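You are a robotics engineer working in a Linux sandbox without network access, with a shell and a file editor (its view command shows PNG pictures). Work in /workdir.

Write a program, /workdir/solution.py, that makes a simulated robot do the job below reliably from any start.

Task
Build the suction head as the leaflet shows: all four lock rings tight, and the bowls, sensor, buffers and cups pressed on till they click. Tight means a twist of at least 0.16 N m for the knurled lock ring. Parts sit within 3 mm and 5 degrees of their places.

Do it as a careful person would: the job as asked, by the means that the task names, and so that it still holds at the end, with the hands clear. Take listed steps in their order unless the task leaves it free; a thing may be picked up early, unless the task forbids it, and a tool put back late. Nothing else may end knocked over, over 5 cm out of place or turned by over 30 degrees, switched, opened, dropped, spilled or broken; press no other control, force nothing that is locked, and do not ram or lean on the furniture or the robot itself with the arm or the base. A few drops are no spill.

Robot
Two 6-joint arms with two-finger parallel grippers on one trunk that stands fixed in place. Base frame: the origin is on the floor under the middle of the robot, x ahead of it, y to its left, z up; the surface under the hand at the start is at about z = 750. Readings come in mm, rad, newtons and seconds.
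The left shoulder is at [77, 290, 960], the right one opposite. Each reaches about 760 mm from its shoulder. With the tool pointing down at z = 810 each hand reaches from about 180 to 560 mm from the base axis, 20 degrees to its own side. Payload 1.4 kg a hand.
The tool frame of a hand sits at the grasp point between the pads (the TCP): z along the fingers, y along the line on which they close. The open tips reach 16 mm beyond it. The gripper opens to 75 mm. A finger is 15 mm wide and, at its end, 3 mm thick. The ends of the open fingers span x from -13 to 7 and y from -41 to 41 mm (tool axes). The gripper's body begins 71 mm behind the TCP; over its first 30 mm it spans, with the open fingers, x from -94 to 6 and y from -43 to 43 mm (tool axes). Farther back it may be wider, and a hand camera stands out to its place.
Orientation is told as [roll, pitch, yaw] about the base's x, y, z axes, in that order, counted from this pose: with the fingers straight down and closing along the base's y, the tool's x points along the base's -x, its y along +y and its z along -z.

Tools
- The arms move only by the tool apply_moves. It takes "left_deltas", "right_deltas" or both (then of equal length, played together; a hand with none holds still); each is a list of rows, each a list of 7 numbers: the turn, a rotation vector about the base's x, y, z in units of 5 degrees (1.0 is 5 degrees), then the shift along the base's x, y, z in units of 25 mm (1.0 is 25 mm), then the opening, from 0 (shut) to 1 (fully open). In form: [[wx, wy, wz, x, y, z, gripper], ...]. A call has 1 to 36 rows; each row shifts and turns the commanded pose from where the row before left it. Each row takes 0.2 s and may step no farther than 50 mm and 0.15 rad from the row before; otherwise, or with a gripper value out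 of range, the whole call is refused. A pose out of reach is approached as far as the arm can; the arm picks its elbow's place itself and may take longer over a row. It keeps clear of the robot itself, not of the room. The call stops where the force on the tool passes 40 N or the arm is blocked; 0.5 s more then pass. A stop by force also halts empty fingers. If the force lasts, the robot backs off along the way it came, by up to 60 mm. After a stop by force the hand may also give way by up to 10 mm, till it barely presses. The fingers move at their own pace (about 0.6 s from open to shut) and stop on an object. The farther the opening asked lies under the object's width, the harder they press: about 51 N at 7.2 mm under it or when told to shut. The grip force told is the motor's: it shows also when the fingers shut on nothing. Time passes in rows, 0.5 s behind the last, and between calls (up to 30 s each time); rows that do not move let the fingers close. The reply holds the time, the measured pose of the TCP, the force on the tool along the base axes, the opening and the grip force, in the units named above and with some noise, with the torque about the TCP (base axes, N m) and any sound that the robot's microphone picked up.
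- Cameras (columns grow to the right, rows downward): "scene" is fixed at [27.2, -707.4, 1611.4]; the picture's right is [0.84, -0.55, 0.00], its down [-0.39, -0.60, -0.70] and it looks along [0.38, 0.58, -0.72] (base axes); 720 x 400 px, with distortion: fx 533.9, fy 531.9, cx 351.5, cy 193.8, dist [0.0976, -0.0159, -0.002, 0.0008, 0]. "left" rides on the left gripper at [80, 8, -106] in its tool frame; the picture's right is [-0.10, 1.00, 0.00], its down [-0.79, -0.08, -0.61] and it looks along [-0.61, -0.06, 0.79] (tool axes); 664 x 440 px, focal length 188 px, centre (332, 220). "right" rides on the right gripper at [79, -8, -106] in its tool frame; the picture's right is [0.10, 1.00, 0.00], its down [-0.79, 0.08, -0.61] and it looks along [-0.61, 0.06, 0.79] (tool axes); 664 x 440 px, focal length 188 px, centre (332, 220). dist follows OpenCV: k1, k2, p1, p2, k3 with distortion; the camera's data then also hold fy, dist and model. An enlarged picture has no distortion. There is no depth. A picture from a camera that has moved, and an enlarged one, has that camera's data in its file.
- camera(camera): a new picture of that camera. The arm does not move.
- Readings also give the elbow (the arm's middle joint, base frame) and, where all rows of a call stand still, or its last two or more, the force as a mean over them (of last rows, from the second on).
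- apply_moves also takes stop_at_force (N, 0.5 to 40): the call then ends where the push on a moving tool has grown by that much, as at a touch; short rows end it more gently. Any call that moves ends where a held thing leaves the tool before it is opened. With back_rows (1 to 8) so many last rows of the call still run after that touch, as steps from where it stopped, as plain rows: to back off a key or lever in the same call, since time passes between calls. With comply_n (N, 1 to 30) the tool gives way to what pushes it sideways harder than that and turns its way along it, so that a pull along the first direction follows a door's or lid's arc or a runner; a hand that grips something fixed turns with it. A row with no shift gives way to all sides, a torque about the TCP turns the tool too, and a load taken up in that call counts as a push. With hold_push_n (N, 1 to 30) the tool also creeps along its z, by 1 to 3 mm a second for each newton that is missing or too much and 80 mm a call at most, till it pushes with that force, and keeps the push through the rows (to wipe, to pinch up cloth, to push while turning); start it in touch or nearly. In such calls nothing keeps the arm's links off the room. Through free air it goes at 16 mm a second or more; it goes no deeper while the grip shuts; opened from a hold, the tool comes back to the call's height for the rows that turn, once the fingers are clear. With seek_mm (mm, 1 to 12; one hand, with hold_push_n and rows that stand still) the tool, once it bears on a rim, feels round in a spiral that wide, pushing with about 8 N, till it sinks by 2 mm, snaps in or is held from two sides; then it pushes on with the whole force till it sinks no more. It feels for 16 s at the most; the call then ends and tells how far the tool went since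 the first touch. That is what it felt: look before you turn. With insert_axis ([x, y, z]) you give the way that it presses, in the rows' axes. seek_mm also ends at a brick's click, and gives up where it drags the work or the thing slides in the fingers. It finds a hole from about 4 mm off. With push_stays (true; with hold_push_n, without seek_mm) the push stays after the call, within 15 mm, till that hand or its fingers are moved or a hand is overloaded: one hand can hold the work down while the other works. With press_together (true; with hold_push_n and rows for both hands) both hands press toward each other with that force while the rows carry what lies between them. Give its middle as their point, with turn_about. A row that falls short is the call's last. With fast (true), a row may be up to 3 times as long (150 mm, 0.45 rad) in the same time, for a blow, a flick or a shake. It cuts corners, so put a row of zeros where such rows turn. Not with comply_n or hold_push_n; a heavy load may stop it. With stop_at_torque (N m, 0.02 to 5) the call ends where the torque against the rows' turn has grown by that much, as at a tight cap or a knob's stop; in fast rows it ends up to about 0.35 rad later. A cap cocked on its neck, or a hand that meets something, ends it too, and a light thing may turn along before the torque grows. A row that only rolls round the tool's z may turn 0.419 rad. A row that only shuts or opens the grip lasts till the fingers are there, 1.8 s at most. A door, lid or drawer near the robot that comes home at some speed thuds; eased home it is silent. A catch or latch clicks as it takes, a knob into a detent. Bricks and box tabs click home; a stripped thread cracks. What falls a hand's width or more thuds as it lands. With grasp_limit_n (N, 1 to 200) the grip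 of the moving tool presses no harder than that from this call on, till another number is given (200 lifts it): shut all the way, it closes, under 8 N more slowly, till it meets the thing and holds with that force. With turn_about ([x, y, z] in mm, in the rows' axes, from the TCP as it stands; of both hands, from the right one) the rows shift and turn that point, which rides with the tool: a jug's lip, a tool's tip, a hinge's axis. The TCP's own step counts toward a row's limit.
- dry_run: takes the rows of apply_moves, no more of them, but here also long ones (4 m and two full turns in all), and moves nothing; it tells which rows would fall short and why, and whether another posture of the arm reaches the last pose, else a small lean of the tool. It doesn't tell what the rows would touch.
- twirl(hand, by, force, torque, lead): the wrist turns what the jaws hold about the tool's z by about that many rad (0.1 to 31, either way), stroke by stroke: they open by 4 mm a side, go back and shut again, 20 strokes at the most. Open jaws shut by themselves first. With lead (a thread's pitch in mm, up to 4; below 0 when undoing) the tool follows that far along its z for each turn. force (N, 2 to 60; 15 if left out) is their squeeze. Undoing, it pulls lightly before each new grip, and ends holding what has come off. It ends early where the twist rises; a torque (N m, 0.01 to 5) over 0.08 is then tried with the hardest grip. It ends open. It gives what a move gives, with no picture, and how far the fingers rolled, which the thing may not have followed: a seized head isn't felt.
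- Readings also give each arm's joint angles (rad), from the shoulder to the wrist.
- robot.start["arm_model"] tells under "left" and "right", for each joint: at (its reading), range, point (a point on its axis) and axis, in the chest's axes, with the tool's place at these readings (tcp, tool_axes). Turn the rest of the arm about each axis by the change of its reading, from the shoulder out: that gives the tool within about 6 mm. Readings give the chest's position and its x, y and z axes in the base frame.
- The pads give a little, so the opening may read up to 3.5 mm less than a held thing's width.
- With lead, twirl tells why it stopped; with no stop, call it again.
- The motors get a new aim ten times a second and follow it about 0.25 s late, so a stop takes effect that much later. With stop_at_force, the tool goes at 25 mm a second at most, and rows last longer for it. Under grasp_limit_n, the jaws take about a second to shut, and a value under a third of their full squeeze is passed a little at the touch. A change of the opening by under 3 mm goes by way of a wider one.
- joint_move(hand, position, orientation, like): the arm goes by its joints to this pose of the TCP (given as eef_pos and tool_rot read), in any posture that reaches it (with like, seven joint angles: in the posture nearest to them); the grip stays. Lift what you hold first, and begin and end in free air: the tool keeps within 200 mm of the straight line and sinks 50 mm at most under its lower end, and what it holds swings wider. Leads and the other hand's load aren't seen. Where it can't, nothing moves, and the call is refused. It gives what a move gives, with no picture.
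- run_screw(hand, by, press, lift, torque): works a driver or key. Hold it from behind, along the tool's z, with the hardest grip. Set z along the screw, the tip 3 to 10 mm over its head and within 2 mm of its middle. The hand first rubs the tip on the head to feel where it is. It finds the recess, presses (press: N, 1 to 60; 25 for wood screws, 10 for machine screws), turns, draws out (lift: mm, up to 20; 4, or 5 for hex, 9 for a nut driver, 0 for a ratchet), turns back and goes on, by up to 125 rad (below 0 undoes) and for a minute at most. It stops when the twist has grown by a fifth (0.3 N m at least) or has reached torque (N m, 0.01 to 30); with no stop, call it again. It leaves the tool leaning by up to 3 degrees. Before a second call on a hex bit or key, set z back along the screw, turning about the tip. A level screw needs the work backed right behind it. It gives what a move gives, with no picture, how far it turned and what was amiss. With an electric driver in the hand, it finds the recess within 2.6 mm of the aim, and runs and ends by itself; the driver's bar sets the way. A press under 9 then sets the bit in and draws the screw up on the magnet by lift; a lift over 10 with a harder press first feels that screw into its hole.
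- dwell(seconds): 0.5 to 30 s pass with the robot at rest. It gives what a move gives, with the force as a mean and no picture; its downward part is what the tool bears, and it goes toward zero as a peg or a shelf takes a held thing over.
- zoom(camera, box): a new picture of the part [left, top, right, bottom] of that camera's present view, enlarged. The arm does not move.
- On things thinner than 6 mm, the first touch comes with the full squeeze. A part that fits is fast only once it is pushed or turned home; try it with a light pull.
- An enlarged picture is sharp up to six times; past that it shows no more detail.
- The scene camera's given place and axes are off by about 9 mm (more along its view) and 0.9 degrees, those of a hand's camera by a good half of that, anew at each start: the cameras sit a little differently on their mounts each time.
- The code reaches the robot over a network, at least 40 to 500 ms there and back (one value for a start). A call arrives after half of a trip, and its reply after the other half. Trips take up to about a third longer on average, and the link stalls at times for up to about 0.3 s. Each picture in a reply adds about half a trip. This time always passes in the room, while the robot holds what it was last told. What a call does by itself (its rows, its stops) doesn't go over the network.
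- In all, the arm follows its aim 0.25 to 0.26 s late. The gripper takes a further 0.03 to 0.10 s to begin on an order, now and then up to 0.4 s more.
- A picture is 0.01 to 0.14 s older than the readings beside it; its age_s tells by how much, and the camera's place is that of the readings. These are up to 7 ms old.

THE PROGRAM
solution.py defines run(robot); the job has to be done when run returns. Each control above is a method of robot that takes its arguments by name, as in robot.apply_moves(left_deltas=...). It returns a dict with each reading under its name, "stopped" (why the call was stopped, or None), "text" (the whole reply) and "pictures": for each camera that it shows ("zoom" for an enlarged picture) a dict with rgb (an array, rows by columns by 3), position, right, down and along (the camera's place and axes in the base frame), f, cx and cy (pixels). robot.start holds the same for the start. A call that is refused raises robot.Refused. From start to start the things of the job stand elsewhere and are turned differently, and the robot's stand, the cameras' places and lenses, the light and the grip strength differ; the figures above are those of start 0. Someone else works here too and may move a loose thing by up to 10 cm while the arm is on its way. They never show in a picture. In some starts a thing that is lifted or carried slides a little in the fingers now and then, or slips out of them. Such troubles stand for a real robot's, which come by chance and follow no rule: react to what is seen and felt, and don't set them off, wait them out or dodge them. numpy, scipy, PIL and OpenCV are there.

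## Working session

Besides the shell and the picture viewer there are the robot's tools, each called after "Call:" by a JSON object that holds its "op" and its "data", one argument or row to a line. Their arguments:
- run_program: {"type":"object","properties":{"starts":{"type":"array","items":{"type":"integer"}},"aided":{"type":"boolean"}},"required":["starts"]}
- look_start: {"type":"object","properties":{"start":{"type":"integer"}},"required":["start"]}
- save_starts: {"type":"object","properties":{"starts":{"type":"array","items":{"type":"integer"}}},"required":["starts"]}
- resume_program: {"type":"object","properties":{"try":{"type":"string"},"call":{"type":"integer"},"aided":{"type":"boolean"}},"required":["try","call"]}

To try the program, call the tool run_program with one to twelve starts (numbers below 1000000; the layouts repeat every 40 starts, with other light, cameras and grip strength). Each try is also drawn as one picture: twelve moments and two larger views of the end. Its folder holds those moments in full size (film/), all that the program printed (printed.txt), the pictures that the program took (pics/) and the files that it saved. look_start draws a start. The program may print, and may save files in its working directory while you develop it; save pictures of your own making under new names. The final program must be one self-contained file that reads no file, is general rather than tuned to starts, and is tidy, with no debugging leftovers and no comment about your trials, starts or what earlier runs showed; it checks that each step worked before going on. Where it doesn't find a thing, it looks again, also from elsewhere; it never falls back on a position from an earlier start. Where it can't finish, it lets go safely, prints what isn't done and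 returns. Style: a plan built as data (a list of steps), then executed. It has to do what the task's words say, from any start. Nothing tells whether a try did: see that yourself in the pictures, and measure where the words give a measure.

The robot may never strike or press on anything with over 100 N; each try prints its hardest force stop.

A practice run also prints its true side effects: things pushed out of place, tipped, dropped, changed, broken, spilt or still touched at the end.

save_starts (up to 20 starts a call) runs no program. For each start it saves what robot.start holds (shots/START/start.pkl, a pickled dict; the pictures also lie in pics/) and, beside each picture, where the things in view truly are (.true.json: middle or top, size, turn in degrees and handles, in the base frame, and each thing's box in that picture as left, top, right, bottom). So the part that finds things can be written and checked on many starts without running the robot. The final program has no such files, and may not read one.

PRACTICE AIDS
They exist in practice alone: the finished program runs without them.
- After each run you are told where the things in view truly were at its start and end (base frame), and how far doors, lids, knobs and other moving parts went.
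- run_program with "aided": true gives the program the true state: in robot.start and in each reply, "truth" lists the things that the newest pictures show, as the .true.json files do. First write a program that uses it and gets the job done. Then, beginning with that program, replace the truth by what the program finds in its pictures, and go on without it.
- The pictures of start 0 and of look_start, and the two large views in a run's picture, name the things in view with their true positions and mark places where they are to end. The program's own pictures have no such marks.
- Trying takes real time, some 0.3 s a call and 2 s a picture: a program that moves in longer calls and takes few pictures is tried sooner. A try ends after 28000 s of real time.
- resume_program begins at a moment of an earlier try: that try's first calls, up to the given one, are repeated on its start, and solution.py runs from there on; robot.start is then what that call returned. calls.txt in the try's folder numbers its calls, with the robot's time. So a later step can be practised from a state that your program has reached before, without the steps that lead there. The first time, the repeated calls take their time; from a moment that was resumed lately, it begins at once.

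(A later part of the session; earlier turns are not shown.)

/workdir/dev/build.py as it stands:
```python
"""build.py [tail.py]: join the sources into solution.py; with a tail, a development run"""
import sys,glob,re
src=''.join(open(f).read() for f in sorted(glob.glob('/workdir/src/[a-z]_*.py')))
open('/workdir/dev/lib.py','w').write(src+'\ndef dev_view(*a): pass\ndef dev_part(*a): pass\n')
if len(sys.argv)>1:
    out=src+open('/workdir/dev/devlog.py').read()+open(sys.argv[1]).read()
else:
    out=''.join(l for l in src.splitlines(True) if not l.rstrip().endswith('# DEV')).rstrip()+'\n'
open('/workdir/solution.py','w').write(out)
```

Call:
{"op": "run_program", "data": {
  "starts": [2,0,45,43,44,48,52,54,56,57,59,41]
}}

```text
start 2: the program ran to its end; ended at 1531 s after 999 calls; force stops 0; side effects: none; picture: runs/027_start2/film.png
truly, at the start (base frame, mm): coil spring middle [309.0, 37.0, 775.0], turned 11.0 degrees; coil spring middle [423.0, -2.0, 775.0], turned 63.0 degrees; coil spring middle [232.0, 89.0, 763.0], turned -135.0 degrees; coil spring middle [320.0, 129.0, 775.0], turned -138.0 degrees; air filter middle [366.0, 89.0, 774.0], turned -43.0 degrees; air filter middle [256.0, -103.0, 774.0], turned -13.0 degrees; knurled lock ring middle [235.0, 219.0, 760.0], turned 146.0 degrees; suction cup middle [370.0, -345.0, 780.0], turned -90.0 degrees; knurled lock ring middle [359.0, 176.0, 769.0], turned 46.0 degrees; suction cup middle [226.0, -371.0, 765.0], turned 94.0 degrees; knurled lock ring middle [423.0, 80.0, 769.0], turned -162.0 degrees; suction cup middle [433.0, -316.0, 780.0], turned 152.0 degrees; knurled lock ring middle [355.0, -69.0, 769.0], turned 116.0 degrees; suction cup middle [500.0, -418.0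, 780.0], turned 98.0 degrees; filter bowl middle [302.0, -278.0, 780.0], turned -130.0 degrees; buffer peg middle [293.0, 183.0, 790.0], turned 124.0 degrees
truly, at the end (base frame, mm): coil spring middle [483.0, -51.0, 807.0], turned -4.0 degrees; coil spring middle [483.0, -241.0, 807.0], turned -20.0 degrees; coil spring middle [406.0, -240.0, 807.0], turned 162.0 degrees; coil spring middle [407.0, -49.0, 807.0], turned -154.0 degrees; air filter middle [475.0, -114.0, 813.0], turned -66.0 degrees; air filter middle [475.0, -177.0, 813.0], turned -10.0 degrees; knurled lock ring middle [407.0, -240.0, 828.0], turned 143.0 degrees; suction cup middle [483.0, -240.0, 855.0], turned -68.0 degrees; knurled lock ring middle [407.0, -50.0, 828.0], turned 23.0 degrees; suction cup middle [407.0, -240.0, 855.0], turned 39.0 degrees; knurled lock ring middle [483.0, -50.0, 828.0], turned -176.0 degrees; suction cup middle [483.0, -50.0, 855.0], turned -179.0 degrees; knurled lock ring middle [483.0, -240.0, 828.0], turned 124.0 degrees; suction cup middle [407.0, -50.0, 855.0], turned 128.0 degrees; filter bowl middle [475.0, -114.0, 813.0], turned -108.0 degrees; buffer peg middle [411.0, -99.0, 808.0], turned 71.0 degrees
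wall 2833 cpu 61 done, troubles 1, not in 7, slid 1, MB 285

start 0: the program ran to its end; ended at 1558 s after 1078 calls; force stops 0; side effects: none; picture: runs/027_start0/film.png
truly, at the start (base frame, mm): coil spring middle [434.0, 209.0, 775.0], turned -170.0 degrees; coil spring middle [385.0, -60.0, 775.0], turned -44.0 degrees; coil spring middle [346.0, -20.0, 775.0], turned 67.0 degrees; coil spring middle [440.0, 107.0, 775.0], turned 14.0 degrees; air filter middle [333.0, 206.0, 762.0], turned 98.0 degrees; air filter middle [450.0, -136.0, 774.0], turned -143.0 degrees; knurled lock ring middle [452.0, 271.0, 757.0], turned -22.0 degrees; suction cup middle [440.0, -192.0, 780.0], turned -176.0 degrees; knurled lock ring middle [330.0, 39.0, 757.0], turned -123.0 degrees; suction cup middle [374.0, -349.0, 780.0], turned -76.0 degrees; knurled lock ring middle [507.0, 20.0, 769.0], turned 37.0 degrees; suction cup middle [462.0, -304.0, 780.0], turned -119.0 degrees; knurled lock ring middle [556.0, 12.0, 769.0], turned -71.0 degrees; suction cup middle [591.0, -538.0, 780.0], turned 0.0 degrees; filter bowl middle [539.0, -399.0, 780.0], turned -125.0 degrees; buffer peg middle [435.0, 24.0, 790.0], turned 46.0 degrees
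truly, at the end (base frame, mm): coil spring middle [583.0, -241.0, 807.0], turned 137.0 degrees; coil spring middle [506.0, -240.0, 807.0], turned -152.0 degrees; coil spring middle [507.0, -50.0, 807.0], turned 52.0 degrees; coil spring middle [583.0, -50.0, 807.0], turned 3.0 degrees; air filter middle [575.0, -176.0, 813.0], turned 83.0 degrees; air filter middle [575.0, -114.0, 813.0], turned -142.0 degrees; knurled lock ring middle [507.0, -240.0, 828.0], turned -163.0 degrees; suction cup middle [584.0, -50.0, 855.0], turned -160.0 degrees; knurled lock ring middle [583.0, -240.0, 828.0], turned -116.0 degrees; suction cup middle [508.0, -50.0, 855.0], turned -31.0 degrees; knurled lock ring middle [584.0, -50.0, 828.0], turned -22.0 degrees; suction cup middle [583.0, -240.0, 855.0], turned -127.0 degrees; knurled lock ring middle [508.0, -50.0, 828.0], turned -34.0 degrees; suction cup middle [507.0, -240.0, 855.0], turned 40.0 degrees; filter bowl middle [575.0, -114.0, 813.0], turned -86.0 degrees; buffer peg middle [511.0, -99.0, 808.0], turned 16.0 degrees
wall 2865 cpu 52 done, troubles 0, not in 0, slid 1, MB 278

start 45: the program ran to its end; ended at 1407 s after 890 calls; force stops 0; side effects: none; picture: runs/027_start45/film.png
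truly, at the start (base frame, mm): coil spring middle [234.0, 337.0, 775.0], turned 80.0 degrees; coil spring middle [352.0, 431.0, 763.0], turned 56.0 degrees; coil spring middle [313.0, 288.0, 775.0], turned -127.0 degrees; coil spring middle [299.0, 102.0, 775.0], turned 103.0 degrees; air filter middle [289.0, -56.0, 774.0], turned -105.0 degrees; air filter middle [263.0, 238.0, 774.0], turned -32.0 degrees; knurled lock ring middle [265.0, 153.0, 769.0], turned -28.0 degrees; suction cup middle [200.0, -69.0, 780.0], turned -109.0 degrees; knurled lock ring middle [202.0, 266.0, 769.0], turned -90.0 degrees; suction cup middle [202.0, -250.0, 780.0], turned 101.0 degrees; knurled lock ring middle [355.0, 188.0, 769.0], turned -46.0 degrees; suction cup middle [466.0, -336.0, 780.0], turned 165.0 degrees; knurled lock ring middle [279.0, 361.0, 769.0], turned 38.0 degrees; suction cup middle [471.0, -410.0, 768.0], turned -119.0 degrees; filter bowl middle [270.0, -214.0, 780.0], turned 38.0 degrees; buffer peg middle [385.0, 240.0, 790.0], turned -38.0 degrees
truly, at the end (base frame, mm): coil spring middle [357.0, 101.0, 807.0], turned -17.0 degrees; coil spring middle [357.0, -89.0, 807.0], turned -58.0 degrees; coil spring middle [433.0, 101.0, 807.0], turned -157.0 degrees; coil spring middle [432.0, -90.0, 807.0], turned -14.0 degrees; air filter middle [425.0, 36.0, 813.0], turned -127.0 degrees; air filter middle [425.0, -27.0, 813.0], turned -101.0 degrees; knurled lock ring middle [433.0, -90.0, 828.0], turned -58.0 degrees; suction cup middle [357.0, 100.0, 855.0], turned 147.0 degrees; knurled lock ring middle [357.0, -90.0, 828.0], turned -7.0 degrees; suction cup middle [357.0, -90.0, 855.0], turned -109.0 degrees; knurled lock ring middle [433.0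, 100.0, 828.0], turned -61.0 degrees; suction cup middle [433.0, 100.0, 855.0], turned -150.0 degrees; knurled lock ring middle [357.0, 100.0, 828.0], turned -29.0 degrees; suction cup middle [433.0, -90.0, 855.0], turned -74.0 degrees; filter bowl middle [425.0, 36.0, 813.0], turned 75.0 degrees; buffer peg middle [361.0, 51.0, 808.0], turned -38.0 degrees
wall 2577 cpu 50 done, troubles 0, not in 0, slid 1, MB 288

start 43: the program ran to its end; ended at 1542 s after 942 calls; force stops 0; side effects: none; picture: runs/027_start43/film.png
truly, at the start (base frame, mm): coil spring middle [412.0, 85.0, 775.0], turned -96.0 degrees; coil spring middle [231.0, 55.0, 763.0], turned -137.0 degrees; coil spring middle [314.0, 59.0, 775.0], turned 38.0 degrees; coil spring middle [360.0, -145.0, 775.0], turned -145.0 degrees; air filter middle [299.0, 123.0, 774.0], turned -15.0 degrees; air filter middle [425.0, 267.0, 762.0], turned -90.0 degrees; knurled lock ring middle [452.0, 189.0, 769.0], turned 127.0 degrees; suction cup middle [227.0, -430.0, 765.0], turned 38.0 degrees; knurled lock ring middle [453.0, -27.0, 769.0], turned 53.0 degrees; suction cup middle [337.0, -335.0, 780.0], turned -32.0 degrees; knurled lock ring middle [295.0, -38.0, 769.0], turned -105.0 degrees; suction cup middle [402.0, -404.0, 780.0], turned 37.0 degrees; knurled lock ring middle [340.0, -24.0, 769.0], turned 171.0 degrees; suction cup middle [479.0, -564.0, 780.0], turned 89.0 degrees; filter bowl middle [507.0, -414.0, 780.0], turned 10.0 degrees; buffer peg middle [359.0, -77.0, 790.0], turned -134.0 degrees
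truly, at the end (base frame, mm): coil spring middle [483.0, -100.0, 807.0], turned -119.0 degrees; coil spring middle [407.0, -290.0, 807.0], turned -70.0 degrees; coil spring middle [483.0, -290.0, 807.0], turned -68.0 degrees; air filter middle [475.0, -164.0, 813.0], turned -47.0 degrees; air filter middle [475.0, -226.0, 813.0], turned -100.0 degrees; knurled lock ring middle [407.0, -290.0, 828.0], turned 67.0 degrees; suction cup middle [407.0, -290.0, 855.0], turned -79.0 degrees; knurled lock ring middle [483.0, -100.0, 828.0], turned 2.0 degrees; suction cup middle [484.0, -100.0, 855.0], turned 5.0 degrees; knurled lock ring middle [483.0, -290.0, 828.0], turned -150.0 degrees; suction cup middle [483.0, -290.0, 855.0], turned 51.0 degrees; knurled lock ring middle [407.0, -100.0, 828.0], turned -174.0 degrees; filter bowl middle [475.0, -164.0, 813.0], turned 39.0 degrees; filter bowl middle [475.0, -226.0, 813.0], turned 2.0 degrees; buffer peg middle [411.0, -241.0, 808.0], turned 137.0 degrees; sheet sensor middle [411.0, -195.0, 810.0], turned 155.0 degrees
wall 2710 cpu 57 done, troubles 0, not in 1, slid 1, MB 286

start 44: the program ran to its end; ended at 1369 s after 942 calls; force stops 0; side effects: none; picture: runs/027_start44/film.png
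truly, at the start (base frame, mm): coil spring middle [467.0, 135.0, 775.0], turned 6.0 degrees; coil spring middle [405.0, -68.0, 775.0], turned 72.0 degrees; coil spring middle [415.0, 42.0, 775.0], turned -178.0 degrees; coil spring middle [372.0, 300.0, 775.0], turned -104.0 degrees; air filter middle [373.0, 20.0, 774.0], turned 135.0 degrees; air filter middle [310.0, -110.0, 774.0], turned -121.0 degrees; knurled lock ring middle [285.0, 44.0, 761.0], turned 158.0 degrees; suction cup middle [349.0, -344.0, 780.0], turned -164.0 degrees; knurled lock ring middle [438.0, 351.0, 757.0], turned 88.0 degrees; suction cup middle [345.0, -243.0, 780.0], turned -47.0 degrees; knurled lock ring middle [415.0, 124.0, 769.0], turned 8.0 degrees; suction cup middle [476.0, -285.0, 780.0], turned 175.0 degrees; knurled lock ring middle [348.0, 185.0, 769.0], turned 121.0 degrees; suction cup middle [529.0, -483.0, 780.0], turned 61.0 degrees; filter bowl middle [574.0, -282.0, 780.0], turned -18.0 degrees; buffer peg middle [278.0, -217.0, 778.0], turned -107.0 degrees
truly, at the end (base frame, mm): coil spring middle [533.0, 0.0, 807.0], turned -9.0 degrees; coil spring middle [533.0, -190.0, 807.0], turned 84.0 degrees; coil spring middle [458.0, 1.0, 807.0], turned 176.0 degrees; coil spring middle [457.0, -189.0, 807.0], turned 160.0 degrees; air filter middle [525.0, -64.0, 813.0], turned 120.0 degrees; air filter middle [525.0, -126.0, 813.0], turned -114.0 degrees; knurled lock ring middle [457.0, -190.0, 828.0], turned 88.0 degrees; suction cup middle [458.0, 0.0, 855.0], turned -112.0 degrees; knurled lock ring middle [457.0, 0.0, 828.0], turned 36.0 degrees; suction cup middle [533.0, -190.0, 855.0], turned -47.0 degrees; knurled lock ring middle [533.0, 0.0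, 828.0], turned 8.0 degrees; suction cup middle [534.0, 0.0, 855.0], turned -156.0 degrees; knurled lock ring middle [533.0, -190.0, 828.0], turned 76.0 degrees; suction cup middle [457.0, -190.0, 855.0], turned 90.0 degrees; filter bowl middle [525.0, -126.0, 813.0], turned 4.0 degrees; buffer peg middle [461.0, -49.0, 808.0], turned -160.0 degrees
wall 2562 cpu 48 done, troubles 0, not in 0, slid 0, MB 277

start 48: the program ran to its end; ended at 1784 s after 981 calls; force stops 0; side effects: none; picture: runs/027_start48/film.png
truly, at the start (base frame, mm): coil spring middle [352.0, -112.0, 775.0], turned -131.0 degrees; coil spring middle [261.0, 67.0, 775.0], turned -41.0 degrees; coil spring middle [253.0, 276.0, 775.0], turned 68.0 degrees; coil spring middle [275.0, 233.0, 775.0], turned 72.0 degrees; air filter middle [355.0, 358.0, 762.0], turned 16.0 degrees; air filter middle [251.0, -40.0, 774.0], turned -9.0 degrees; knurled lock ring middle [305.0, 61.0, 769.0], turned 100.0 degrees; suction cup middle [423.0, -260.0, 780.0], turned -79.0 degrees; knurled lock ring middle [361.0, 83.0, 769.0], turned -96.0 degrees; suction cup middle [453.0, -395.0, 780.0], turned 19.0 degrees; knurled lock ring middle [445.0, 316.0, 761.0], turned -103.0 degrees; suction cup middle [250.0, -417.0, 780.0], turned -16.0 degrees; knurled lock ring middle [315.0, 171.0, 769.0], turned 106.0 degrees; suction cup middle [534.0, -384.0, 780.0], turned -106.0 degrees; filter bowl middle [484.0, -274.0, 780.0], turned -166.0 degrees; buffer peg middle [251.0, 157.0, 790.0], turned -66.0 degrees
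truly, at the end (base frame, mm): coil spring middle [407.0, -190.0, 807.0], turned 15.0 degrees; coil spring middle [483.0, -190.0, 807.0], turned 12.0 degrees; air filter middle [475.0, -126.0, 813.0], turned -37.0 degrees; air filter middle [474.0, -64.0, 813.0], turned -39.0 degrees; knurled lock ring middle [482.0, -190.0, 828.0], turned 55.0 degrees; suction cup middle [483.0, 0.0, 855.0], turned 3.0 degrees; knurled lock ring middle [483.0, 0.0, 828.0], turned -119.0 degrees; suction cup middle [483.0, -190.0, 855.0], turned 49.0 degrees; knurled lock ring middle [406.0, -190.0, 828.0], turned 121.0 degrees; suction cup middle [407.0, -190.0, 855.0], turned 36.0 degrees; suction cup middle [407.0, 0.0, 855.0], turned -46.0 degrees; filter bowl middle [475.0, -64.0, 813.0], turned -136.0 degrees; buffer peg middle [411.0, -141.0, 808.0], turned -133.0 degrees; filter bowl middle [475.0, -126.0, 813.0], turned -148.0 degrees; buffer peg middle [411.0, -49.0, 808.0], turned 64.0 degrees; sheet sensor middle [411.0, -95.0, 810.0], turned 48.0 degrees
wall 3003 cpu 74 done, troubles 1, not in 0, slid 0, MB 277

start 52: the program ran to its end; ended at 1641 s after 1010 calls; force stops 0; side effects: none; picture: runs/027_start52/film.png
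truly, at the start (base frame, mm): coil spring middle [284.0, 233.0, 775.0], turned 111.0 degrees; coil spring middle [323.0, 118.0, 775.0], turned -9.0 degrees; coil spring middle [311.0, 310.0, 775.0], turned 126.0 degrees; coil spring middle [359.0, 317.0, 775.0], turned 177.0 degrees; air filter middle [445.0, 239.0, 774.0], turned -159.0 degrees; air filter middle [352.0, 393.0, 762.0], turned -123.0 degrees; knurled lock ring middle [261.0, 87.0, 769.0], turned -29.0 degrees; suction cup middle [307.0, -156.0, 780.0], turned -103.0 degrees; knurled lock ring middle [437.0, 415.0, 757.0], turned -17.0 degrees; suction cup middle [267.0, -310.0, 780.0], turned -4.0 degrees; knurled lock ring middle [234.0, 270.0, 763.0], turned 87.0 degrees; suction cup middle [547.0, -299.0, 768.0], turned -69.0 degrees; knurled lock ring middle [448.0, 118.0, 769.0], turned -167.0 degrees; suction cup middle [532.0, -429.0, 780.0], turned 114.0 degrees; filter bowl middle [364.0, -279.0, 780.0], turned 39.0 degrees; buffer peg middle [246.0, 33.0, 790.0], turned 62.0 degrees
truly, at the end (base frame, mm): coil spring middle [406.0, -140.0, 807.0], turned 0.0 degrees; coil spring middle [483.0, 50.0, 807.0], turned -8.0 degrees; coil spring middle [407.0, 50.0, 807.0], turned 87.0 degrees; coil spring middle [483.0, -141.0, 807.0], turned 102.0 degrees; air filter middle [475.0, -14.0, 813.0], turned -121.0 degrees; air filter middle [476.0, -76.0, 813.0], turned 175.0 degrees; knurled lock ring middle [483.0, -140.0, 828.0], turned -112.0 degrees; suction cup middle [483.0, 50.0, 855.0], turned -73.0 degrees; knurled lock ring middle [407.0, 50.0, 828.0], turned -70.0 degrees; suction cup middle [483.0, -140.0, 855.0], turned 11.0 degrees; knurled lock ring middle [407.0, -140.0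, 828.0], turned 142.0 degrees; suction cup middle [407.0, 50.0, 855.0], turned -24.0 degrees; knurled lock ring middle [483.0, 50.0, 828.0], turned -107.0 degrees; suction cup middle [407.0, -140.0, 855.0], turned 151.0 degrees; filter bowl middle [475.0, -76.0, 813.0], turned 39.0 degrees; buffer peg middle [411.0, 1.0, 808.0], turned 16.0 degrees
wall 2819 cpu 57 done, troubles 0, not in 1, slid 0, MB 275

start 54: the program ran to its end; ended at 1808 s after 1191 calls; force stops 0; side effects: none; picture: runs/027_start54/film.png
truly, at the start (base frame, mm): coil spring middle [444.0, 374.0, 757.0], turned 1.0 degrees; coil spring middle [502.0, 383.0, 763.0], turned 127.0 degrees; coil spring middle [560.0, 212.0, 775.0], turned -113.0 degrees; coil spring middle [336.0, 103.0, 763.0], turned -148.0 degrees; air filter middle [359.0, 255.0, 774.0], turned -107.0 degrees; air filter middle [352.0, 324.0, 774.0], turned -169.0 degrees; knurled lock ring middle [436.0, -33.0, 769.0], turned -61.0 degrees; suction cup middle [326.0, -146.0, 765.0], turned -78.0 degrees; knurled lock ring middle [368.0, 205.0, 769.0], turned -44.0 degrees; suction cup middle [417.0, -282.0, 780.0], turned -23.0 degrees; knurled lock ring middle [417.0, 263.0, 769.0], turned -126.0 degrees; suction cup middle [529.0, -390.0, 780.0], turned 50.0 degrees; knurled lock ring middle [523.0, 312.0, 769.0], turned -171.0 degrees; suction cup middle [631.0, -366.0, 780.0], turned -39.0 degrees; filter bowl middle [433.0, -173.0, 780.0], turned -38.0 degrees; buffer peg middle [482.0, 318.0, 790.0], turned -119.0 degrees
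truly, at the end (base frame, mm): coil spring middle [507.0, 50.0, 807.0], turned -165.0 degrees; coil spring middle [584.0, 50.0, 807.0], turned 113.0 degrees; coil spring middle [507.0, -140.0, 807.0], turned 157.0 degrees; coil spring middle [582.0, -141.0, 807.0], turned -139.0 degrees; air filter middle [575.0, -14.0, 813.0], turned -148.0 degrees; air filter middle [575.0, -77.0, 813.0], turned -158.0 degrees; knurled lock ring middle [583.0, 49.0, 828.0], turned -91.0 degrees; suction cup middle [507.0, -140.0, 855.0], turned -144.0 degrees; knurled lock ring middle [583.0, -141.0, 828.0], turned -82.0 degrees; suction cup middle [583.0, 49.0, 855.0], turned -16.0 degrees; knurled lock ring middle [507.0, 50.0, 828.0], turned -170.0 degrees; suction cup middle [583.0, -140.0, 855.0], turned 87.0 degrees; knurled lock ring middle [507.0, -140.0, 828.0], turned 47.0 degrees; suction cup middle [507.0, 50.0, 855.0], turned 6.0 degrees; filter bowl middle [575.0, -14.0, 813.0], turned -8.0 degrees; buffer peg middle [511.0, 1.0, 808.0], turned -179.0 degrees
wall 3311 cpu 88 done, troubles 2, not in 0, slid 2, MB 283

start 56: the program ran to its end; ended at 1653 s after 930 calls; force stops 0; side effects: none; picture: runs/027_start56/film.png
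truly, at the start (base frame, mm): coil spring middle [250.0, 99.0, 775.0], turned -122.0 degrees; coil spring middle [231.0, 191.0, 763.0], turned -155.0 degrees; coil spring middle [309.0, 389.0, 763.0], turned 48.0 degrees; coil spring middle [397.0, 374.0, 763.0], turned -22.0 degrees; air filter middle [261.0, -57.0, 774.0], turned 114.0 degrees; air filter middle [265.0, 167.0, 774.0], turned 92.0 degrees; knurled lock ring middle [450.0, 405.0, 757.0], turned 99.0 degrees; suction cup middle [270.0, 19.0, 780.0], turned -138.0 degrees; knurled lock ring middle [322.0, 183.0, 769.0], turned 156.0 degrees; suction cup middle [225.0, -238.0, 765.0], turned -89.0 degrees; knurled lock ring middle [317.0, 242.0, 769.0], turned 176.0 degrees; suction cup middle [291.0, -137.0, 780.0], turned -66.0 degrees; knurled lock ring middle [300.0, 331.0, 769.0], turned -44.0 degrees; suction cup middle [455.0, -432.0, 780.0], turned 82.0 degrees; filter bowl middle [431.0, -231.0, 780.0], turned -157.0 degrees; buffer peg middle [259.0, 278.0, 790.0], turned 76.0 degrees
truly, at the end (base frame, mm): coil spring middle [406.0, -140.0, 807.0], turned 151.0 degrees; air filter middle [475.0, -76.0, 813.0], turned 142.0 degrees; air filter middle [475.0, -14.0, 813.0], turned 62.0 degrees; knurled lock ring middle [407.0, -140.0, 828.0], turned 31.0 degrees; suction cup middle [484.0, 50.0, 855.0], turned -108.0 degrees; knurled lock ring middle [484.0, 50.0, 828.0], turned 140.0 degrees; suction cup middle [407.0, -140.0, 855.0], turned -171.0 degrees; knurled lock ring middle [483.0, -140.0, 828.0], turned 87.0 degrees; suction cup middle [483.0, -140.0, 855.0], turned -88.0 degrees; knurled lock ring middle [408.0, 50.0, 828.0], turned -95.0 degrees; suction cup middle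 [408.0, 50.0, 855.0], turned 143.0 degrees; filter bowl middle [475.0, -14.0, 813.0], turned -134.0 degrees; buffer peg middle [411.0, -91.0, 808.0], turned 61.0 degrees; filter bowl middle [475.0, -76.0, 813.0], turned -25.0 degrees; buffer peg middle [411.0, 1.0, 808.0], turned 66.0 degrees; sheet sensor middle [411.0, -45.0, 810.0], turned -162.0 degrees
wall 2808 cpu 64 done, troubles 0, not in 0, slid 0, MB 283

start 57: the program ran to its end; ended at 1471 s after 1024 calls; force stops 0; side effects: none; picture: runs/027_start57/film.png
truly, at the start (base frame, mm): coil spring middle [397.0, 60.0, 775.0], turned 5.0 degrees; coil spring middle [449.0, 147.0, 775.0], turned -3.0 degrees; coil spring middle [280.0, 86.0, 757.0], turned 90.0 degrees; coil spring middle [308.0, 134.0, 775.0], turned -156.0 degrees; air filter middle [346.0, 132.0, 774.0], turned -123.0 degrees; air filter middle [332.0, 187.0, 774.0], turned 180.0 degrees; knurled lock ring middle [399.0, 263.0, 769.0], turned -104.0 degrees; suction cup middle [305.0, -119.0, 780.0], turned 155.0 degrees; knurled lock ring middle [281.0, -26.0, 763.0], turned 89.0 degrees; suction cup middle [356.0, -191.0, 780.0], turned -176.0 degrees; knurled lock ring middle [493.0, 157.0, 769.0], turned 70.0 degrees; suction cup middle [564.0, -171.0, 780.0], turned -18.0 degrees; knurled lock ring middle [373.0, 442.0, 757.0], turned 2.0 degrees; suction cup middle [548.0, -297.0, 780.0], turned -137.0 degrees; filter bowl middle [447.0, -277.0, 780.0], turned -114.0 degrees; buffer peg middle [404.0, -88.0, 790.0], turned -90.0 degrees
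truly, at the end (base frame, mm): coil spring middle [533.0, 100.0, 807.0], turned -3.0 degrees; coil spring middle [532.0, -90.0, 807.0], turned 49.0 degrees; coil spring middle [456.0, -91.0, 807.0], turned -90.0 degrees; coil spring middle [457.0, 100.0, 807.0], turned -179.0 degrees; air filter middle [526.0, 36.0, 813.0], turned -145.0 degrees; air filter middle [525.0, -26.0, 813.0], turned 149.0 degrees; knurled lock ring middle [533.0, 100.0, 828.0], turned -126.0 degrees; suction cup middle [457.0, -90.0, 855.0], turned 154.0 degrees; knurled lock ring middle [457.0, -90.0, 828.0], turned -3.0 degrees; suction cup middle [533.0, -90.0, 855.0], turned -168.0 degrees; knurled lock ring middle [533.0, -90.0, 828.0], turned 124.0 degrees; suction cup middle [533.0, 100.0, 855.0], turned 4.0 degrees; knurled lock ring middle [457.0, 100.0, 828.0], turned -50.0 degrees; suction cup middle [457.0, 100.0, 855.0], turned -92.0 degrees; filter bowl middle [525.0, -26.0, 813.0], turned -84.0 degrees; buffer peg middle [461.0, 51.0, 808.0], turned -104.0 degrees
wall 2709 cpu 72 done, troubles 0, not in 0, slid 0, MB 278

start 59: the program ran to its end; ended at 1756 s after 945 calls; force stops 0; side effects: none; picture: runs/027_start59/film.png
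truly, at the start (base frame, mm): coil spring middle [364.0, 325.0, 775.0], turned 5.0 degrees; coil spring middle [347.0, 214.0, 775.0], turned 12.0 degrees; coil spring middle [281.0, 187.0, 775.0], turned -17.0 degrees; coil spring middle [383.0, 394.0, 763.0], turned -43.0 degrees; air filter middle [225.0, 326.0, 774.0], turned 66.0 degrees; air filter middle [267.0, 132.0, 774.0], turned 114.0 degrees; knurled lock ring middle [181.0, 160.0, 763.0], turned 85.0 degrees; suction cup middle [330.0, -283.0, 780.0], turned 37.0 degrees; knurled lock ring middle [297.0, 39.0, 769.0], turned -13.0 degrees; suction cup middle [221.0, -211.0, 780.0], turned -5.0 degrees; knurled lock ring middle [255.0, 71.0, 769.0], turned -173.0 degrees; suction cup middle [254.0, -442.0, 780.0], turned -55.0 degrees; knurled lock ring middle [281.0, 385.0, 757.0], turned 77.0 degrees; suction cup middle [505.0, -306.0, 765.0], turned -74.0 degrees; filter bowl middle [242.0, -316.0, 780.0], turned 110.0 degrees; buffer peg middle [256.0, -259.0, 790.0], turned 28.0 degrees
truly, at the end (base frame, mm): coil spring middle [357.0, 51.0, 807.0], turned -32.0 degrees; coil spring middle [433.0, -141.0, 807.0], turned -26.0 degrees; coil spring middle [433.0, 49.0, 807.0], turned -46.0 degrees; coil spring middle [357.0, -140.0, 807.0], turned -111.0 degrees; air filter middle [426.0, -76.0, 813.0], turned -67.0 degrees; air filter middle [425.0, -15.0, 813.0], turned 95.0 degrees; knurled lock ring middle [357.0, -140.0, 828.0], turned -91.0 degrees; suction cup middle [434.0, 50.0, 855.0], turned 82.0 degrees; knurled lock ring middle [433.0, -140.0, 828.0], turned -140.0 degrees; suction cup middle [433.0, -140.0, 855.0], turned -94.0 degrees; knurled lock ring middle [433.0, 50.0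, 828.0], turned -158.0 degrees; suction cup middle [358.0, 50.0, 855.0], turned 27.0 degrees; knurled lock ring middle [357.0, 50.0, 828.0], turned -5.0 degrees; suction cup middle [357.0, -140.0, 855.0], turned 49.0 degrees; filter bowl middle [425.0, -76.0, 813.0], turned -175.0 degrees; buffer peg middle [361.0, 1.0, 808.0], turned 20.0 degrees
wall 2941 cpu 66 done, troubles 0, not in 0, slid 0, MB 289

start 41: the program ran to its end; ended at 1373 s after 960 calls; force stops 0; side effects: none; picture: runs/027_start41/film.png
truly, at the start (base frame, mm): coil spring middle [413.0, 52.0, 775.0], turned -16.0 degrees; coil spring middle [307.0, 249.0, 775.0], turned -10.0 degrees; coil spring middle [330.0, -18.0, 775.0], turned 13.0 degrees; coil spring middle [256.0, 146.0, 775.0], turned -107.0 degrees; air filter middle [254.0, 15.0, 774.0], turned 151.0 degrees; air filter middle [396.0, 296.0, 774.0], turned -17.0 degrees; knurled lock ring middle [344.0, 355.0, 757.0], turned 27.0 degrees; suction cup middle [446.0, -256.0, 780.0], turned 66.0 degrees; knurled lock ring middle [228.0, 240.0, 757.0], turned -103.0 degrees; suction cup middle [282.0, -200.0, 780.0], turned 126.0 degrees; knurled lock ring middle [439.0, 130.0, 769.0], turned -34.0 degrees; suction cup middle [254.0, -428.0, 780.0], turned -14.0 degrees; knurled lock ring middle [346.0, 72.0, 769.0], turned 40.0 degrees; suction cup middle [496.0, -420.0, 780.0], turned 58.0 degrees; filter bowl middle [292.0, -295.0, 780.0], turned 12.0 degrees; buffer peg middle [346.0, -207.0, 790.0], turned 168.0 degrees
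truly, at the end (base frame, mm): coil spring middle [482.0, -190.0, 807.0], turned -93.0 degrees; coil spring middle [408.0, 0.0, 807.0], turned -40.0 degrees; coil spring middle [484.0, 0.0, 807.0], turned 35.0 degrees; coil spring middle [407.0, -190.0, 807.0], turned -151.0 degrees; air filter middle [475.0, -64.0, 813.0], turned 123.0 degrees; air filter middle [475.0, -126.0, 813.0], turned -63.0 degrees; knurled lock ring middle [407.0, 0.0, 828.0], turned -32.0 degrees; suction cup middle [483.0, 0.0, 855.0], turned 28.0 degrees; knurled lock ring middle [407.0, -190.0, 828.0], turned 152.0 degrees; suction cup middle [483.0, -190.0, 855.0], turned 96.0 degrees; knurled lock ring middle [483.0, -190.0, 828.0], turned -79.0 degrees; suction cup middle [407.0, -190.0, 856.0], turned 31.0 degrees; knurled lock ring middle [483.0, 0.0, 828.0], turned 18.0 degrees; suction cup middle [407.0, 0.0, 855.0], turned 118.0 degrees; filter bowl middle [475.0, -64.0, 813.0], turned -3.0 degrees; buffer peg middle [411.0, -141.0, 808.0], turned 176.0 degrees
wall 2468 cpu 58 done, troubles 0, not in 0, slid 0, MB 276
```

```bash
cd /workdir/runs; for r in 027_*; do echo $r $(grep -h '  slant' $r/dev.txt | awk '{printf "%s ", $2}'); grep -A1 -E '^(look|slip|press|tighten|clearing)' $r/dev.txt | grep -v '^--' | paste - - | cut -c1-170; done; grep -B7 -m3 'NOT IN' 027_start2/dev.txt | cut -c1-140; grep -n -E 'STEP|NOT IN|SLID' 027_start2/dev.txt | grep -B1 -E 'NOT IN|SLID' | cut -c1-100
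```

```text
027_start0 18 none 18 none 18 18
027_start2 18 18 18 18 18
press on the sensor at (-34.0, 0.0): the sensor does not go into its place	TROUBLE 748
027_start41 none 18 18 18 18
027_start43 18 18 18
027_start44 18 18 36 54
027_start45 18 18 18 18
027_start48 18 18 18 18 18 18
slip on the ring at (-38.0, -95.0): the ring is gone from its place	TROUBLE 461
027_start52 18 18 18 18 18 18
027_start54 72 none 18 18 18
slip on the spring at (38.0, 95.0): the spring is not between the fingers	TROUBLE 67
press on the buffer at (-34.0, 46.0): the buffer is gone from its place	TROUBLE 945
027_start56 18 18 18 18 18 18 18 18
027_start57 18 18 18 18 18
027_start59 18 18 18 18
  over [-0.59 -1.33 -0.05] [1.14 0.63]
  land [-2.77 -2.7  -0.35]
  land [ 0.75  0.07 -0.3 ]
  slipped 0.68 [0. 0.] -1.0 
  hold 0.64 0.5 w 16.7 [ 0.09 -0.12  0.56  0.95 -0.19 -0.  ]
  over [ 0.85 -0.11 -0.32] [-0.01 -0.  ]
  lower [-33.04  -0.07   2.2 ] [2.6, 1.2, 9.5] False
  NOT IN 0
--
  land [-1.82 -0.5  -0.14]
  land [1.51 0.06 1.6 ]
  land [ 0.06 -0.49 -0.56]
  slipped 0.67 [0. 0.] 0.0 
  hold 0.67 0.56 w 16.7 [ 0.06 -0.02  0.08 -0.03 -0.22 -0.  ]
  over [-0.03 -0.63 -0.64] [0.35 0.09]
  lower [-33.7   -0.91   1.67] [4.0, 1.0, 10.7] False
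  NOT IN 0
--
  land [-1.02 -1.02 -0.56]
  land [1.04 0.91 1.28]
  land [ 0.22  0.65 -0.43]
  slipped 0.68 [0. 0.] -1.0 
  hold 0.68 0.46 w 16.7 [-0.04 -0.02  0.09 -0.19 -0.02  0.  ]
  over [ 0.54  0.27 -0.31] [-0.55  0.26]
  lower [-31.87   0.82   1.88] [2.3, 0.7, 9.8] False
  NOT IN 1.8
435:STEP 17 press on the sensor at (-34.0, 0.0) t 1107.6
442:  slipped 0.69 [0. 0.] 4.5 SLID
460:  NOT IN 0
479:  NOT IN 0
490:  NOT IN 1.8
499:  NOT IN -1.8
509:  NOT IN 3.6
518:  NOT IN -3.6
--
667:STEP 22 press on the cup at (-38.0, 95.0) t 1419.8
690:  NOT IN 0
```

```bash
cd /workdir/runs && sed -n 435,460p 027_start2/dev.txt | cut -c1-130; sed -n 518,556p 027_start2/dev.txt | cut -c1-130 | grep -v land; ls 027_start2/fits | grep sensor | tr '\n' ' '; cat ../dev/fits.py
```

```text
STEP 17 press on the sensor at (-34.0, 0.0) t 1107.6
pick sensor [-123.07 -212.63   30.  ] [0. 0. 1.] right tilt 10 cost 0.0 direct
  confirm sensor 0.84 0.89 [-122.9  -212.69    0.02] moved [ 0.17 -0.07  0.02]
  land [-0.1   1.75 -1.75]
  land [-0.36 -0.96  0.06]
  confirm sensor 0.83 0.88 [-123.08 -212.37   -0.02] moved [-0.18  0.32 -0.03]
  at part [-0.6   1.11  0.36]
  slipped 0.69 [0. 0.] 4.5 SLID
  hold 0.69 0.54 w 16.7 [ 0.06  0.    0.03 -0.08 -0.09 -0.  ]
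  slipped 0.73 [0. 0.] -1.5 
  hold 0.68 0.55 w 16.7 [ 0.04 -0.    0.04 -0.23 -0.2  -0.  ]
  over [-0.78  0.93 14.68] [ 0.05 -0.45]
  land [-1.18 -0.64  0.42]
  land [ 1.11 -0.37 -0.04]
  land [ 1.7   0.73 -0.5 ]
  land [-0.38 -0.32 -0.36]
  slipped 0.70 [0. 0.] -1.5 
  hold 0.67 0.48 w 16.7 [-0.04 -0.13  0.54  0.9  -0.06 -0.  ]
  over [-0.59 -1.33 -0.05] [1.14 0.63]
  land [-2.77 -2.7  -0.35]
  land [ 0.75  0.07 -0.3 ]
  slipped 0.68 [0. 0.] -1.0 
  hold 0.64 0.5 w 16.7 [ 0.09 -0.12  0.56  0.95 -0.19 -0.  ]
  over [ 0.85 -0.11 -0.32] [-0.01 -0.  ]
  lower [-33.04  -0.07   2.2 ] [2.6, 1.2, 9.5] False
  NOT IN 0
  NOT IN -3.6
press on the sensor at (-34.0, 0.0): the sensor does not go into its place
TROUBLE 748
  slipped 0.59 [0. 0.] 0.5 
  hold 0.58 0.4 w 16.7 [ 0.07  0.03 -0.06 -0.12 -0.2   0.  ]
  over [-0.13  0.9  19.96] [0.41 0.13]
  slipped 0.59 [0. 0.] -0.5 
  hold 0.59 0.5 w 16.7 [ 0.07  0.03 -0.08  0.12 -0.41  0.  ]
  over [-2.75  0.75 -2.49] [ 0.79 -0.18]
  lower [-135.58 -110.71  -30.26] [-2.0, -1.0, 6.8] False
  inspect sensor 0.84 0.84 [ 0.01 -0.    1.  ]
pick sensor [-130.47 -110.5    30.18] [0. 0. 1.] right tilt 10 cost 0.1 direct
  confirm sensor 0.85 0.86 [-130.38 -110.32    0.19] moved [0.09 0.18 0.01]
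  confirm sensor 0.81 0.85 [-130.61 -110.58    0.14] moved [-0.23 -0.26 -0.05]
  at part [ 1.5  -0.23 -0.02]
  slipped 0.79 [0. 0.] 0.0 
  hold 0.8 0.96 w 16.5 [ 0.11 -0.03  0.03 -0.13 -0.31 -0.  ]
  slipped 0.78 [0. 0.] 0.5 
  hold 0.74 0.84 w 16.5 [ 0.05 -0.11  0.31  0.25 -0.3   0.  ]
  over [-0.57  0.07 14.93] [ 0.55 -0.13]
  slipped 0.72 [0. 0.] 0.0 
  hold 0.72 0.74 w 16.5 [ 0.01 -0.09  0.21  0.16 -0.05  0.  ]
  over [-0.2  -0.64  0.25] [-0.09  0.26]
  lower [-34.22  -0.2   -3.69] [1.6, -1.0, 5.3] False
  pushed 10 [-34.57  -0.6   -9.77] [-0.11  0.26  0.01] False [-4.0, -1.2, 12.3] [-0.01, -0.13, -0.05] 
  eased [-34.06  -0.08  -9.23] [0.1, -0.5, 1.0]
  pushed 17 [-34.83  -0.7  -14.4 ] [-0.16  0.13  0.02] True [-1.3, -0.6, 16.8] [0.03, 0.03, -0.02] 
  eased [-33.91   0.12 -13.63] [-0.4, -0.3, 0.1]
  height sensor 0.78 0.77 [-33.96   0.06 -14.99]
CHECKPOINT 18 794
STEP 18 press on the buffer at (-34.0, 46.0) t 1243.4
pick buffer [-152.54  328.15   28.  ] [0. 0. 1.] right tilt 30 cost 0.5 direct
  confirm buffer 0.88 0.83 [-152.15  328.21    0.02] moved [0.38 0.06 0.02]
0690_confirm_sensor.jpg 0695_confirm_sensor.jpg 0699_hold_sensor.jpg 0702_hold_sensor.jpg 0707_hold_sensor.jpg 0710_hold_sensor.jpg 0713_hold_sensor.jpg 0718_hold_sensor.jpg 0723_hold_sensor.jpg 0726_hold_sensor.jpg 0730_hold_sensor.jpg 0733_hold_sensor.jpg 0735_hold_sensor.jpg 0738_hold_sensor.jpg 0741_hold_sensor.jpg 0744_hold_sensor.jpg 0746_hold_sensor.jpg 0755_hold_sensor.jpg 0757_hold_sensor.jpg 0764_inspect_sensor.jpg 0767_inspect_sensor.jpg 0770_confirm_sensor.jpg 0775_confirm_sensor.jpg 0779_hold_sensor.jpg 0782_hold_sensor.jpg 0784_hold_sensor.jpg 0794_height_sensor.jpg """fits.py run pattern [first] [count]: tile fit pictures"""
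import sys,glob,cv2,numpy as np,re
F=[f for d in sys.argv[1].split(',') for f in sorted(glob.glob(f'/workdir/runs/{d}/fits/*.jpg')) if re.search(sys.argv[2],f.split('/')[-1])]
a=int(sys.argv[3]) if len(sys.argv)>3 else 0;n=int(sys.argv[4]) if len(sys.argv)>4 else 6
print(len(F));I=[cv2.imread(f) for f in F[a:][:n]];c=2 if n<=4 else 3 if n<=9 else 4
while len(I)%c: I.append(I[0]*0)
im=np.vstack([np.hstack(I[i:i+c]) for i in range(0,len(I),c)]);k=min(1,1500/im.shape[1])
cv2.imwrite('/workdir/tmp/a.png',cv2.resize(im,None,fx=k,fy=k,interpolation=cv2.INTER_AREA))
```

```bash
cd /workdir/dev && python fits.py 027_start2 '(0699|0710|0718|0784)_hold_sensor' 0 4
```

```text
4
```

View /workdir/tmp/a.png

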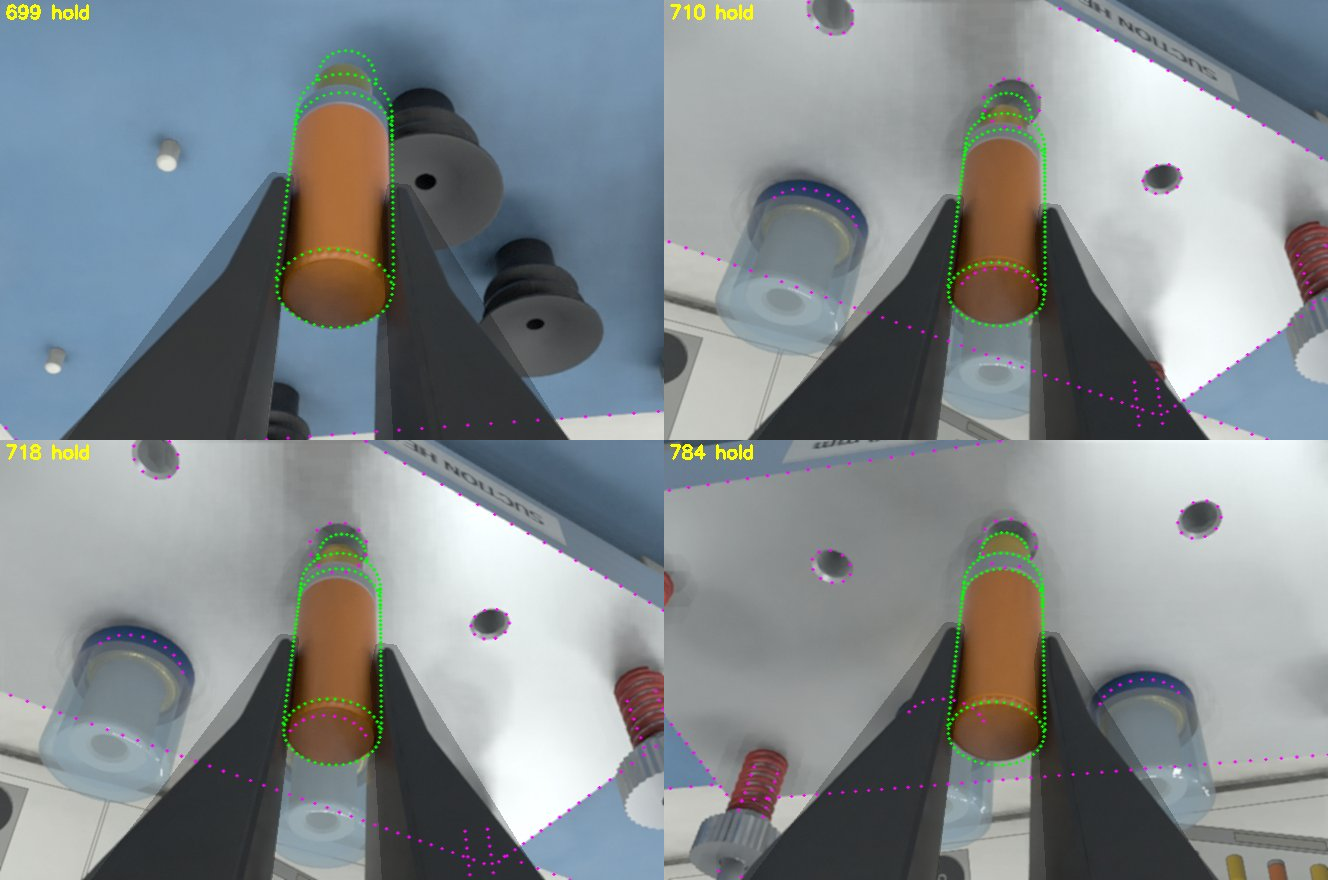

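```bash
cd /workdir/dev && python build.py && cd .. && wc solution.py && grep -n -E 'DEV|REC\b|dev_|print\(|open\(|traceback|truth|start [0-9]|trial' solution.py; awk 'length>120{print FILENAME":"FNR": "length}' solution.py; python -m pyflakes solution.py 2>&1 | head; python - <<'E'
import ast,collections,re
src=open('/workdir/solution.py').read(); t=ast.parse(src)
words=collections.Counter(re.findall(r'\w+',src))
for n in ast.walk(t):
    if isinstance(n,(ast.FunctionDef,ast.ClassDef)) and words[n.name]<2: print('unused def',n.name)
    if isinstance(n,ast.Assign):
        for x in n.targets:
            for y in ast.walk(x):
                nm=getattr(y,'id',None) or getattr(y,'attr',None)
                if nm and words[nm]<2: print('unused name',nm,n.lineno)
for f in ast.walk(t):
    if isinstance(f,ast.FunctionDef):
        st={n.id for n in ast.walk(f) if isinstance(n,ast.Name) and isinstance(n.ctx,ast.Store)}|{a.arg for a in f.args.args}
        ld={n.id for n in ast.walk(f) if isinstance(n,ast.Name) and isinstance(n.ctx,ast.Load)}
        u=st-ld-{'_','self','cls'}
        if u: print(f.name,f.lineno,u)
loads={n.attr for n in ast.walk(t) if isinstance(n,ast.Attribute) and isinstance(n.ctx,ast.Load)}
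print({n.attr for n in ast.walk(t) if isinstance(n,ast.Attribute) and isinstance(n.ctx,ast.Store)}-loads)
E
grep -n '#' solution.py | cut -c1-140
```

```text
  2265  13856 112710 solution.py
2242:            print(f"{step}: {mishap}")
2256:                print(f"clearing the hands: {mishap}")
2265:        print(f"not done: {step}")
solution.py:335: 122
solution.py:706: 122
solution.py:1256: 133
solution.py:1262: 124
solution.py:1278: 127
solution.py:1453: 121
solution.py:2073: 129
python3.13: No module named pyflakes
unused name BAR_HOLES 115
unused def __str__
unused name located 1543
check_hold 1893 {'share'}
look_over 2047 {'step'}
confirm 1642 {'share'}
height_of 1681 {'share'}
{'located', 'weight', 'place'}
31:# ---------------------------------------------------------------- geometry
101:# ---------------------------------------------------------------- the kit
123:SNUG, TIGHT = 0.2, 0.3  # twists in N m
151:# ---------------------------------------------------------------- pictures
546:# ---------------------------------------------------------------- the parts' shapes
750:# ---------------------------------------------------------------- the arms
961:# ---------------------------------------------------------------- keeping clear
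1039:# ---------------------------------------------------------------- finding things
1045:    plain: bool = False  # its pose is known well enough to grip it
1046:    fitted: bool = False  # it is in its place on the plate
1190:    STIFFNESS = np.array([80, 80, 80, 10, 10, 10])  # N m per rad
1210:    # ---- readings
1242:    # ---- where it can go
1324:    # ---- moving
1456:    # ---- looking
1495:# ---------------------------------------------------------------- the bench
1531:    # ---- looking
1692:# ---------------------------------------------------------------- planning grips
1823:# ---------------------------------------------------------------- handling
2027:# ---------------------------------------------------------------- the job
```

```bash
cd /workdir && for n in 335 706 1256 1262 1278 1453 2073; do sed -n ${n}p solution.py; done; grep -n '\.fit(' solution.py | cut -c1-150; sed -n 1183,1187p solution.py; grep -n 'find_fingers\|\.land(' solution.py | cut -c1-140
```

```text
                for blob in cv2.findContours((fit > 0.5).astype(np.uint8), cv2.RETR_EXTERNAL, cv2.CHAIN_APPROX_SIMPLE)[0]:
        prior = np.linalg.inv(block_diag(spread, *(0.12 * np.eye(3) + depth ** 2 * np.outer(way, way) for way in sights)))
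        own = clearance([Solid.box(ROBOT_DECK + [[-4], [4]])], carry(self.chain.forward(joints)[0], hand[:, :3]), hand[:, 3], enough)
        solids = solids + [Solid.box(ROBOT_DECK, stand)] + [Solid.rod(foot, Z, 60, 200) for foot in carry(stand, SHOULDERS)]
        shifts = max(height - self.calibration.tool(joints, self.sides)[2, 3], 0) * Z + np.arange(0, 200, 10)[:, None] * inward
                                        orientation=angles.tolist(), like=list(self.reply[self.hand + "_joint angles"])))
        return min(direct, 20) + 3 * (not part.plain) + 30 * part.failures + np.linalg.norm(part.middle - goal.pose[:3, 3]) / 200
1650:        pose, share = shape.fit([view], near, np.diag([0.9, 0.9, 0.4, tilt, tilt, tilt]) ** 2, part.pose)
1675:        pose = shape.fit(views, pose, np.diag([3, 3, 0.4 + 12 * tilt, tilt, tilt, tilt]) ** 2)[0]
1689:        pose, share = shape.fit([view], shifted(part.pose, shifts[best]),
1907:        expected = shape.fit([view], slid, frame @ np.diag([0.4, 3, 3, 0.02, lean, 0.005]) ** 2 @ frame.T,
1909:    part.pose, share = shape.fit([view], expected, frame @ np.diag([0.4, 0.5, 1.5, 0.015, lean, 0.012]) ** 2 @ frame.T)


class Arm:
    """One arm, moved in the mat's frame with its joints' friction made up for."""

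914:    def find_fingers(self, view, opening):
1490:    def find_fingers(self):
1492:        return self.calibration.find_fingers(self.picture(carry(self.pose, tips), 9), self.width)
1509:            arm.find_fingers()
1856:        arm.land(shifted(tool, above * way), 10 * way, PADS[0], 1.3, 3)
1934:        arm.land(moved_with(arm.pose, arm.pose @ arm.hold, pose), 9 * Z, arm.hold[:3, 3], 0.8 * within)
2178:    arm.land(shifted(tools[0], 16 * Z), 9 * Z, PADS[0], 1.2)
```

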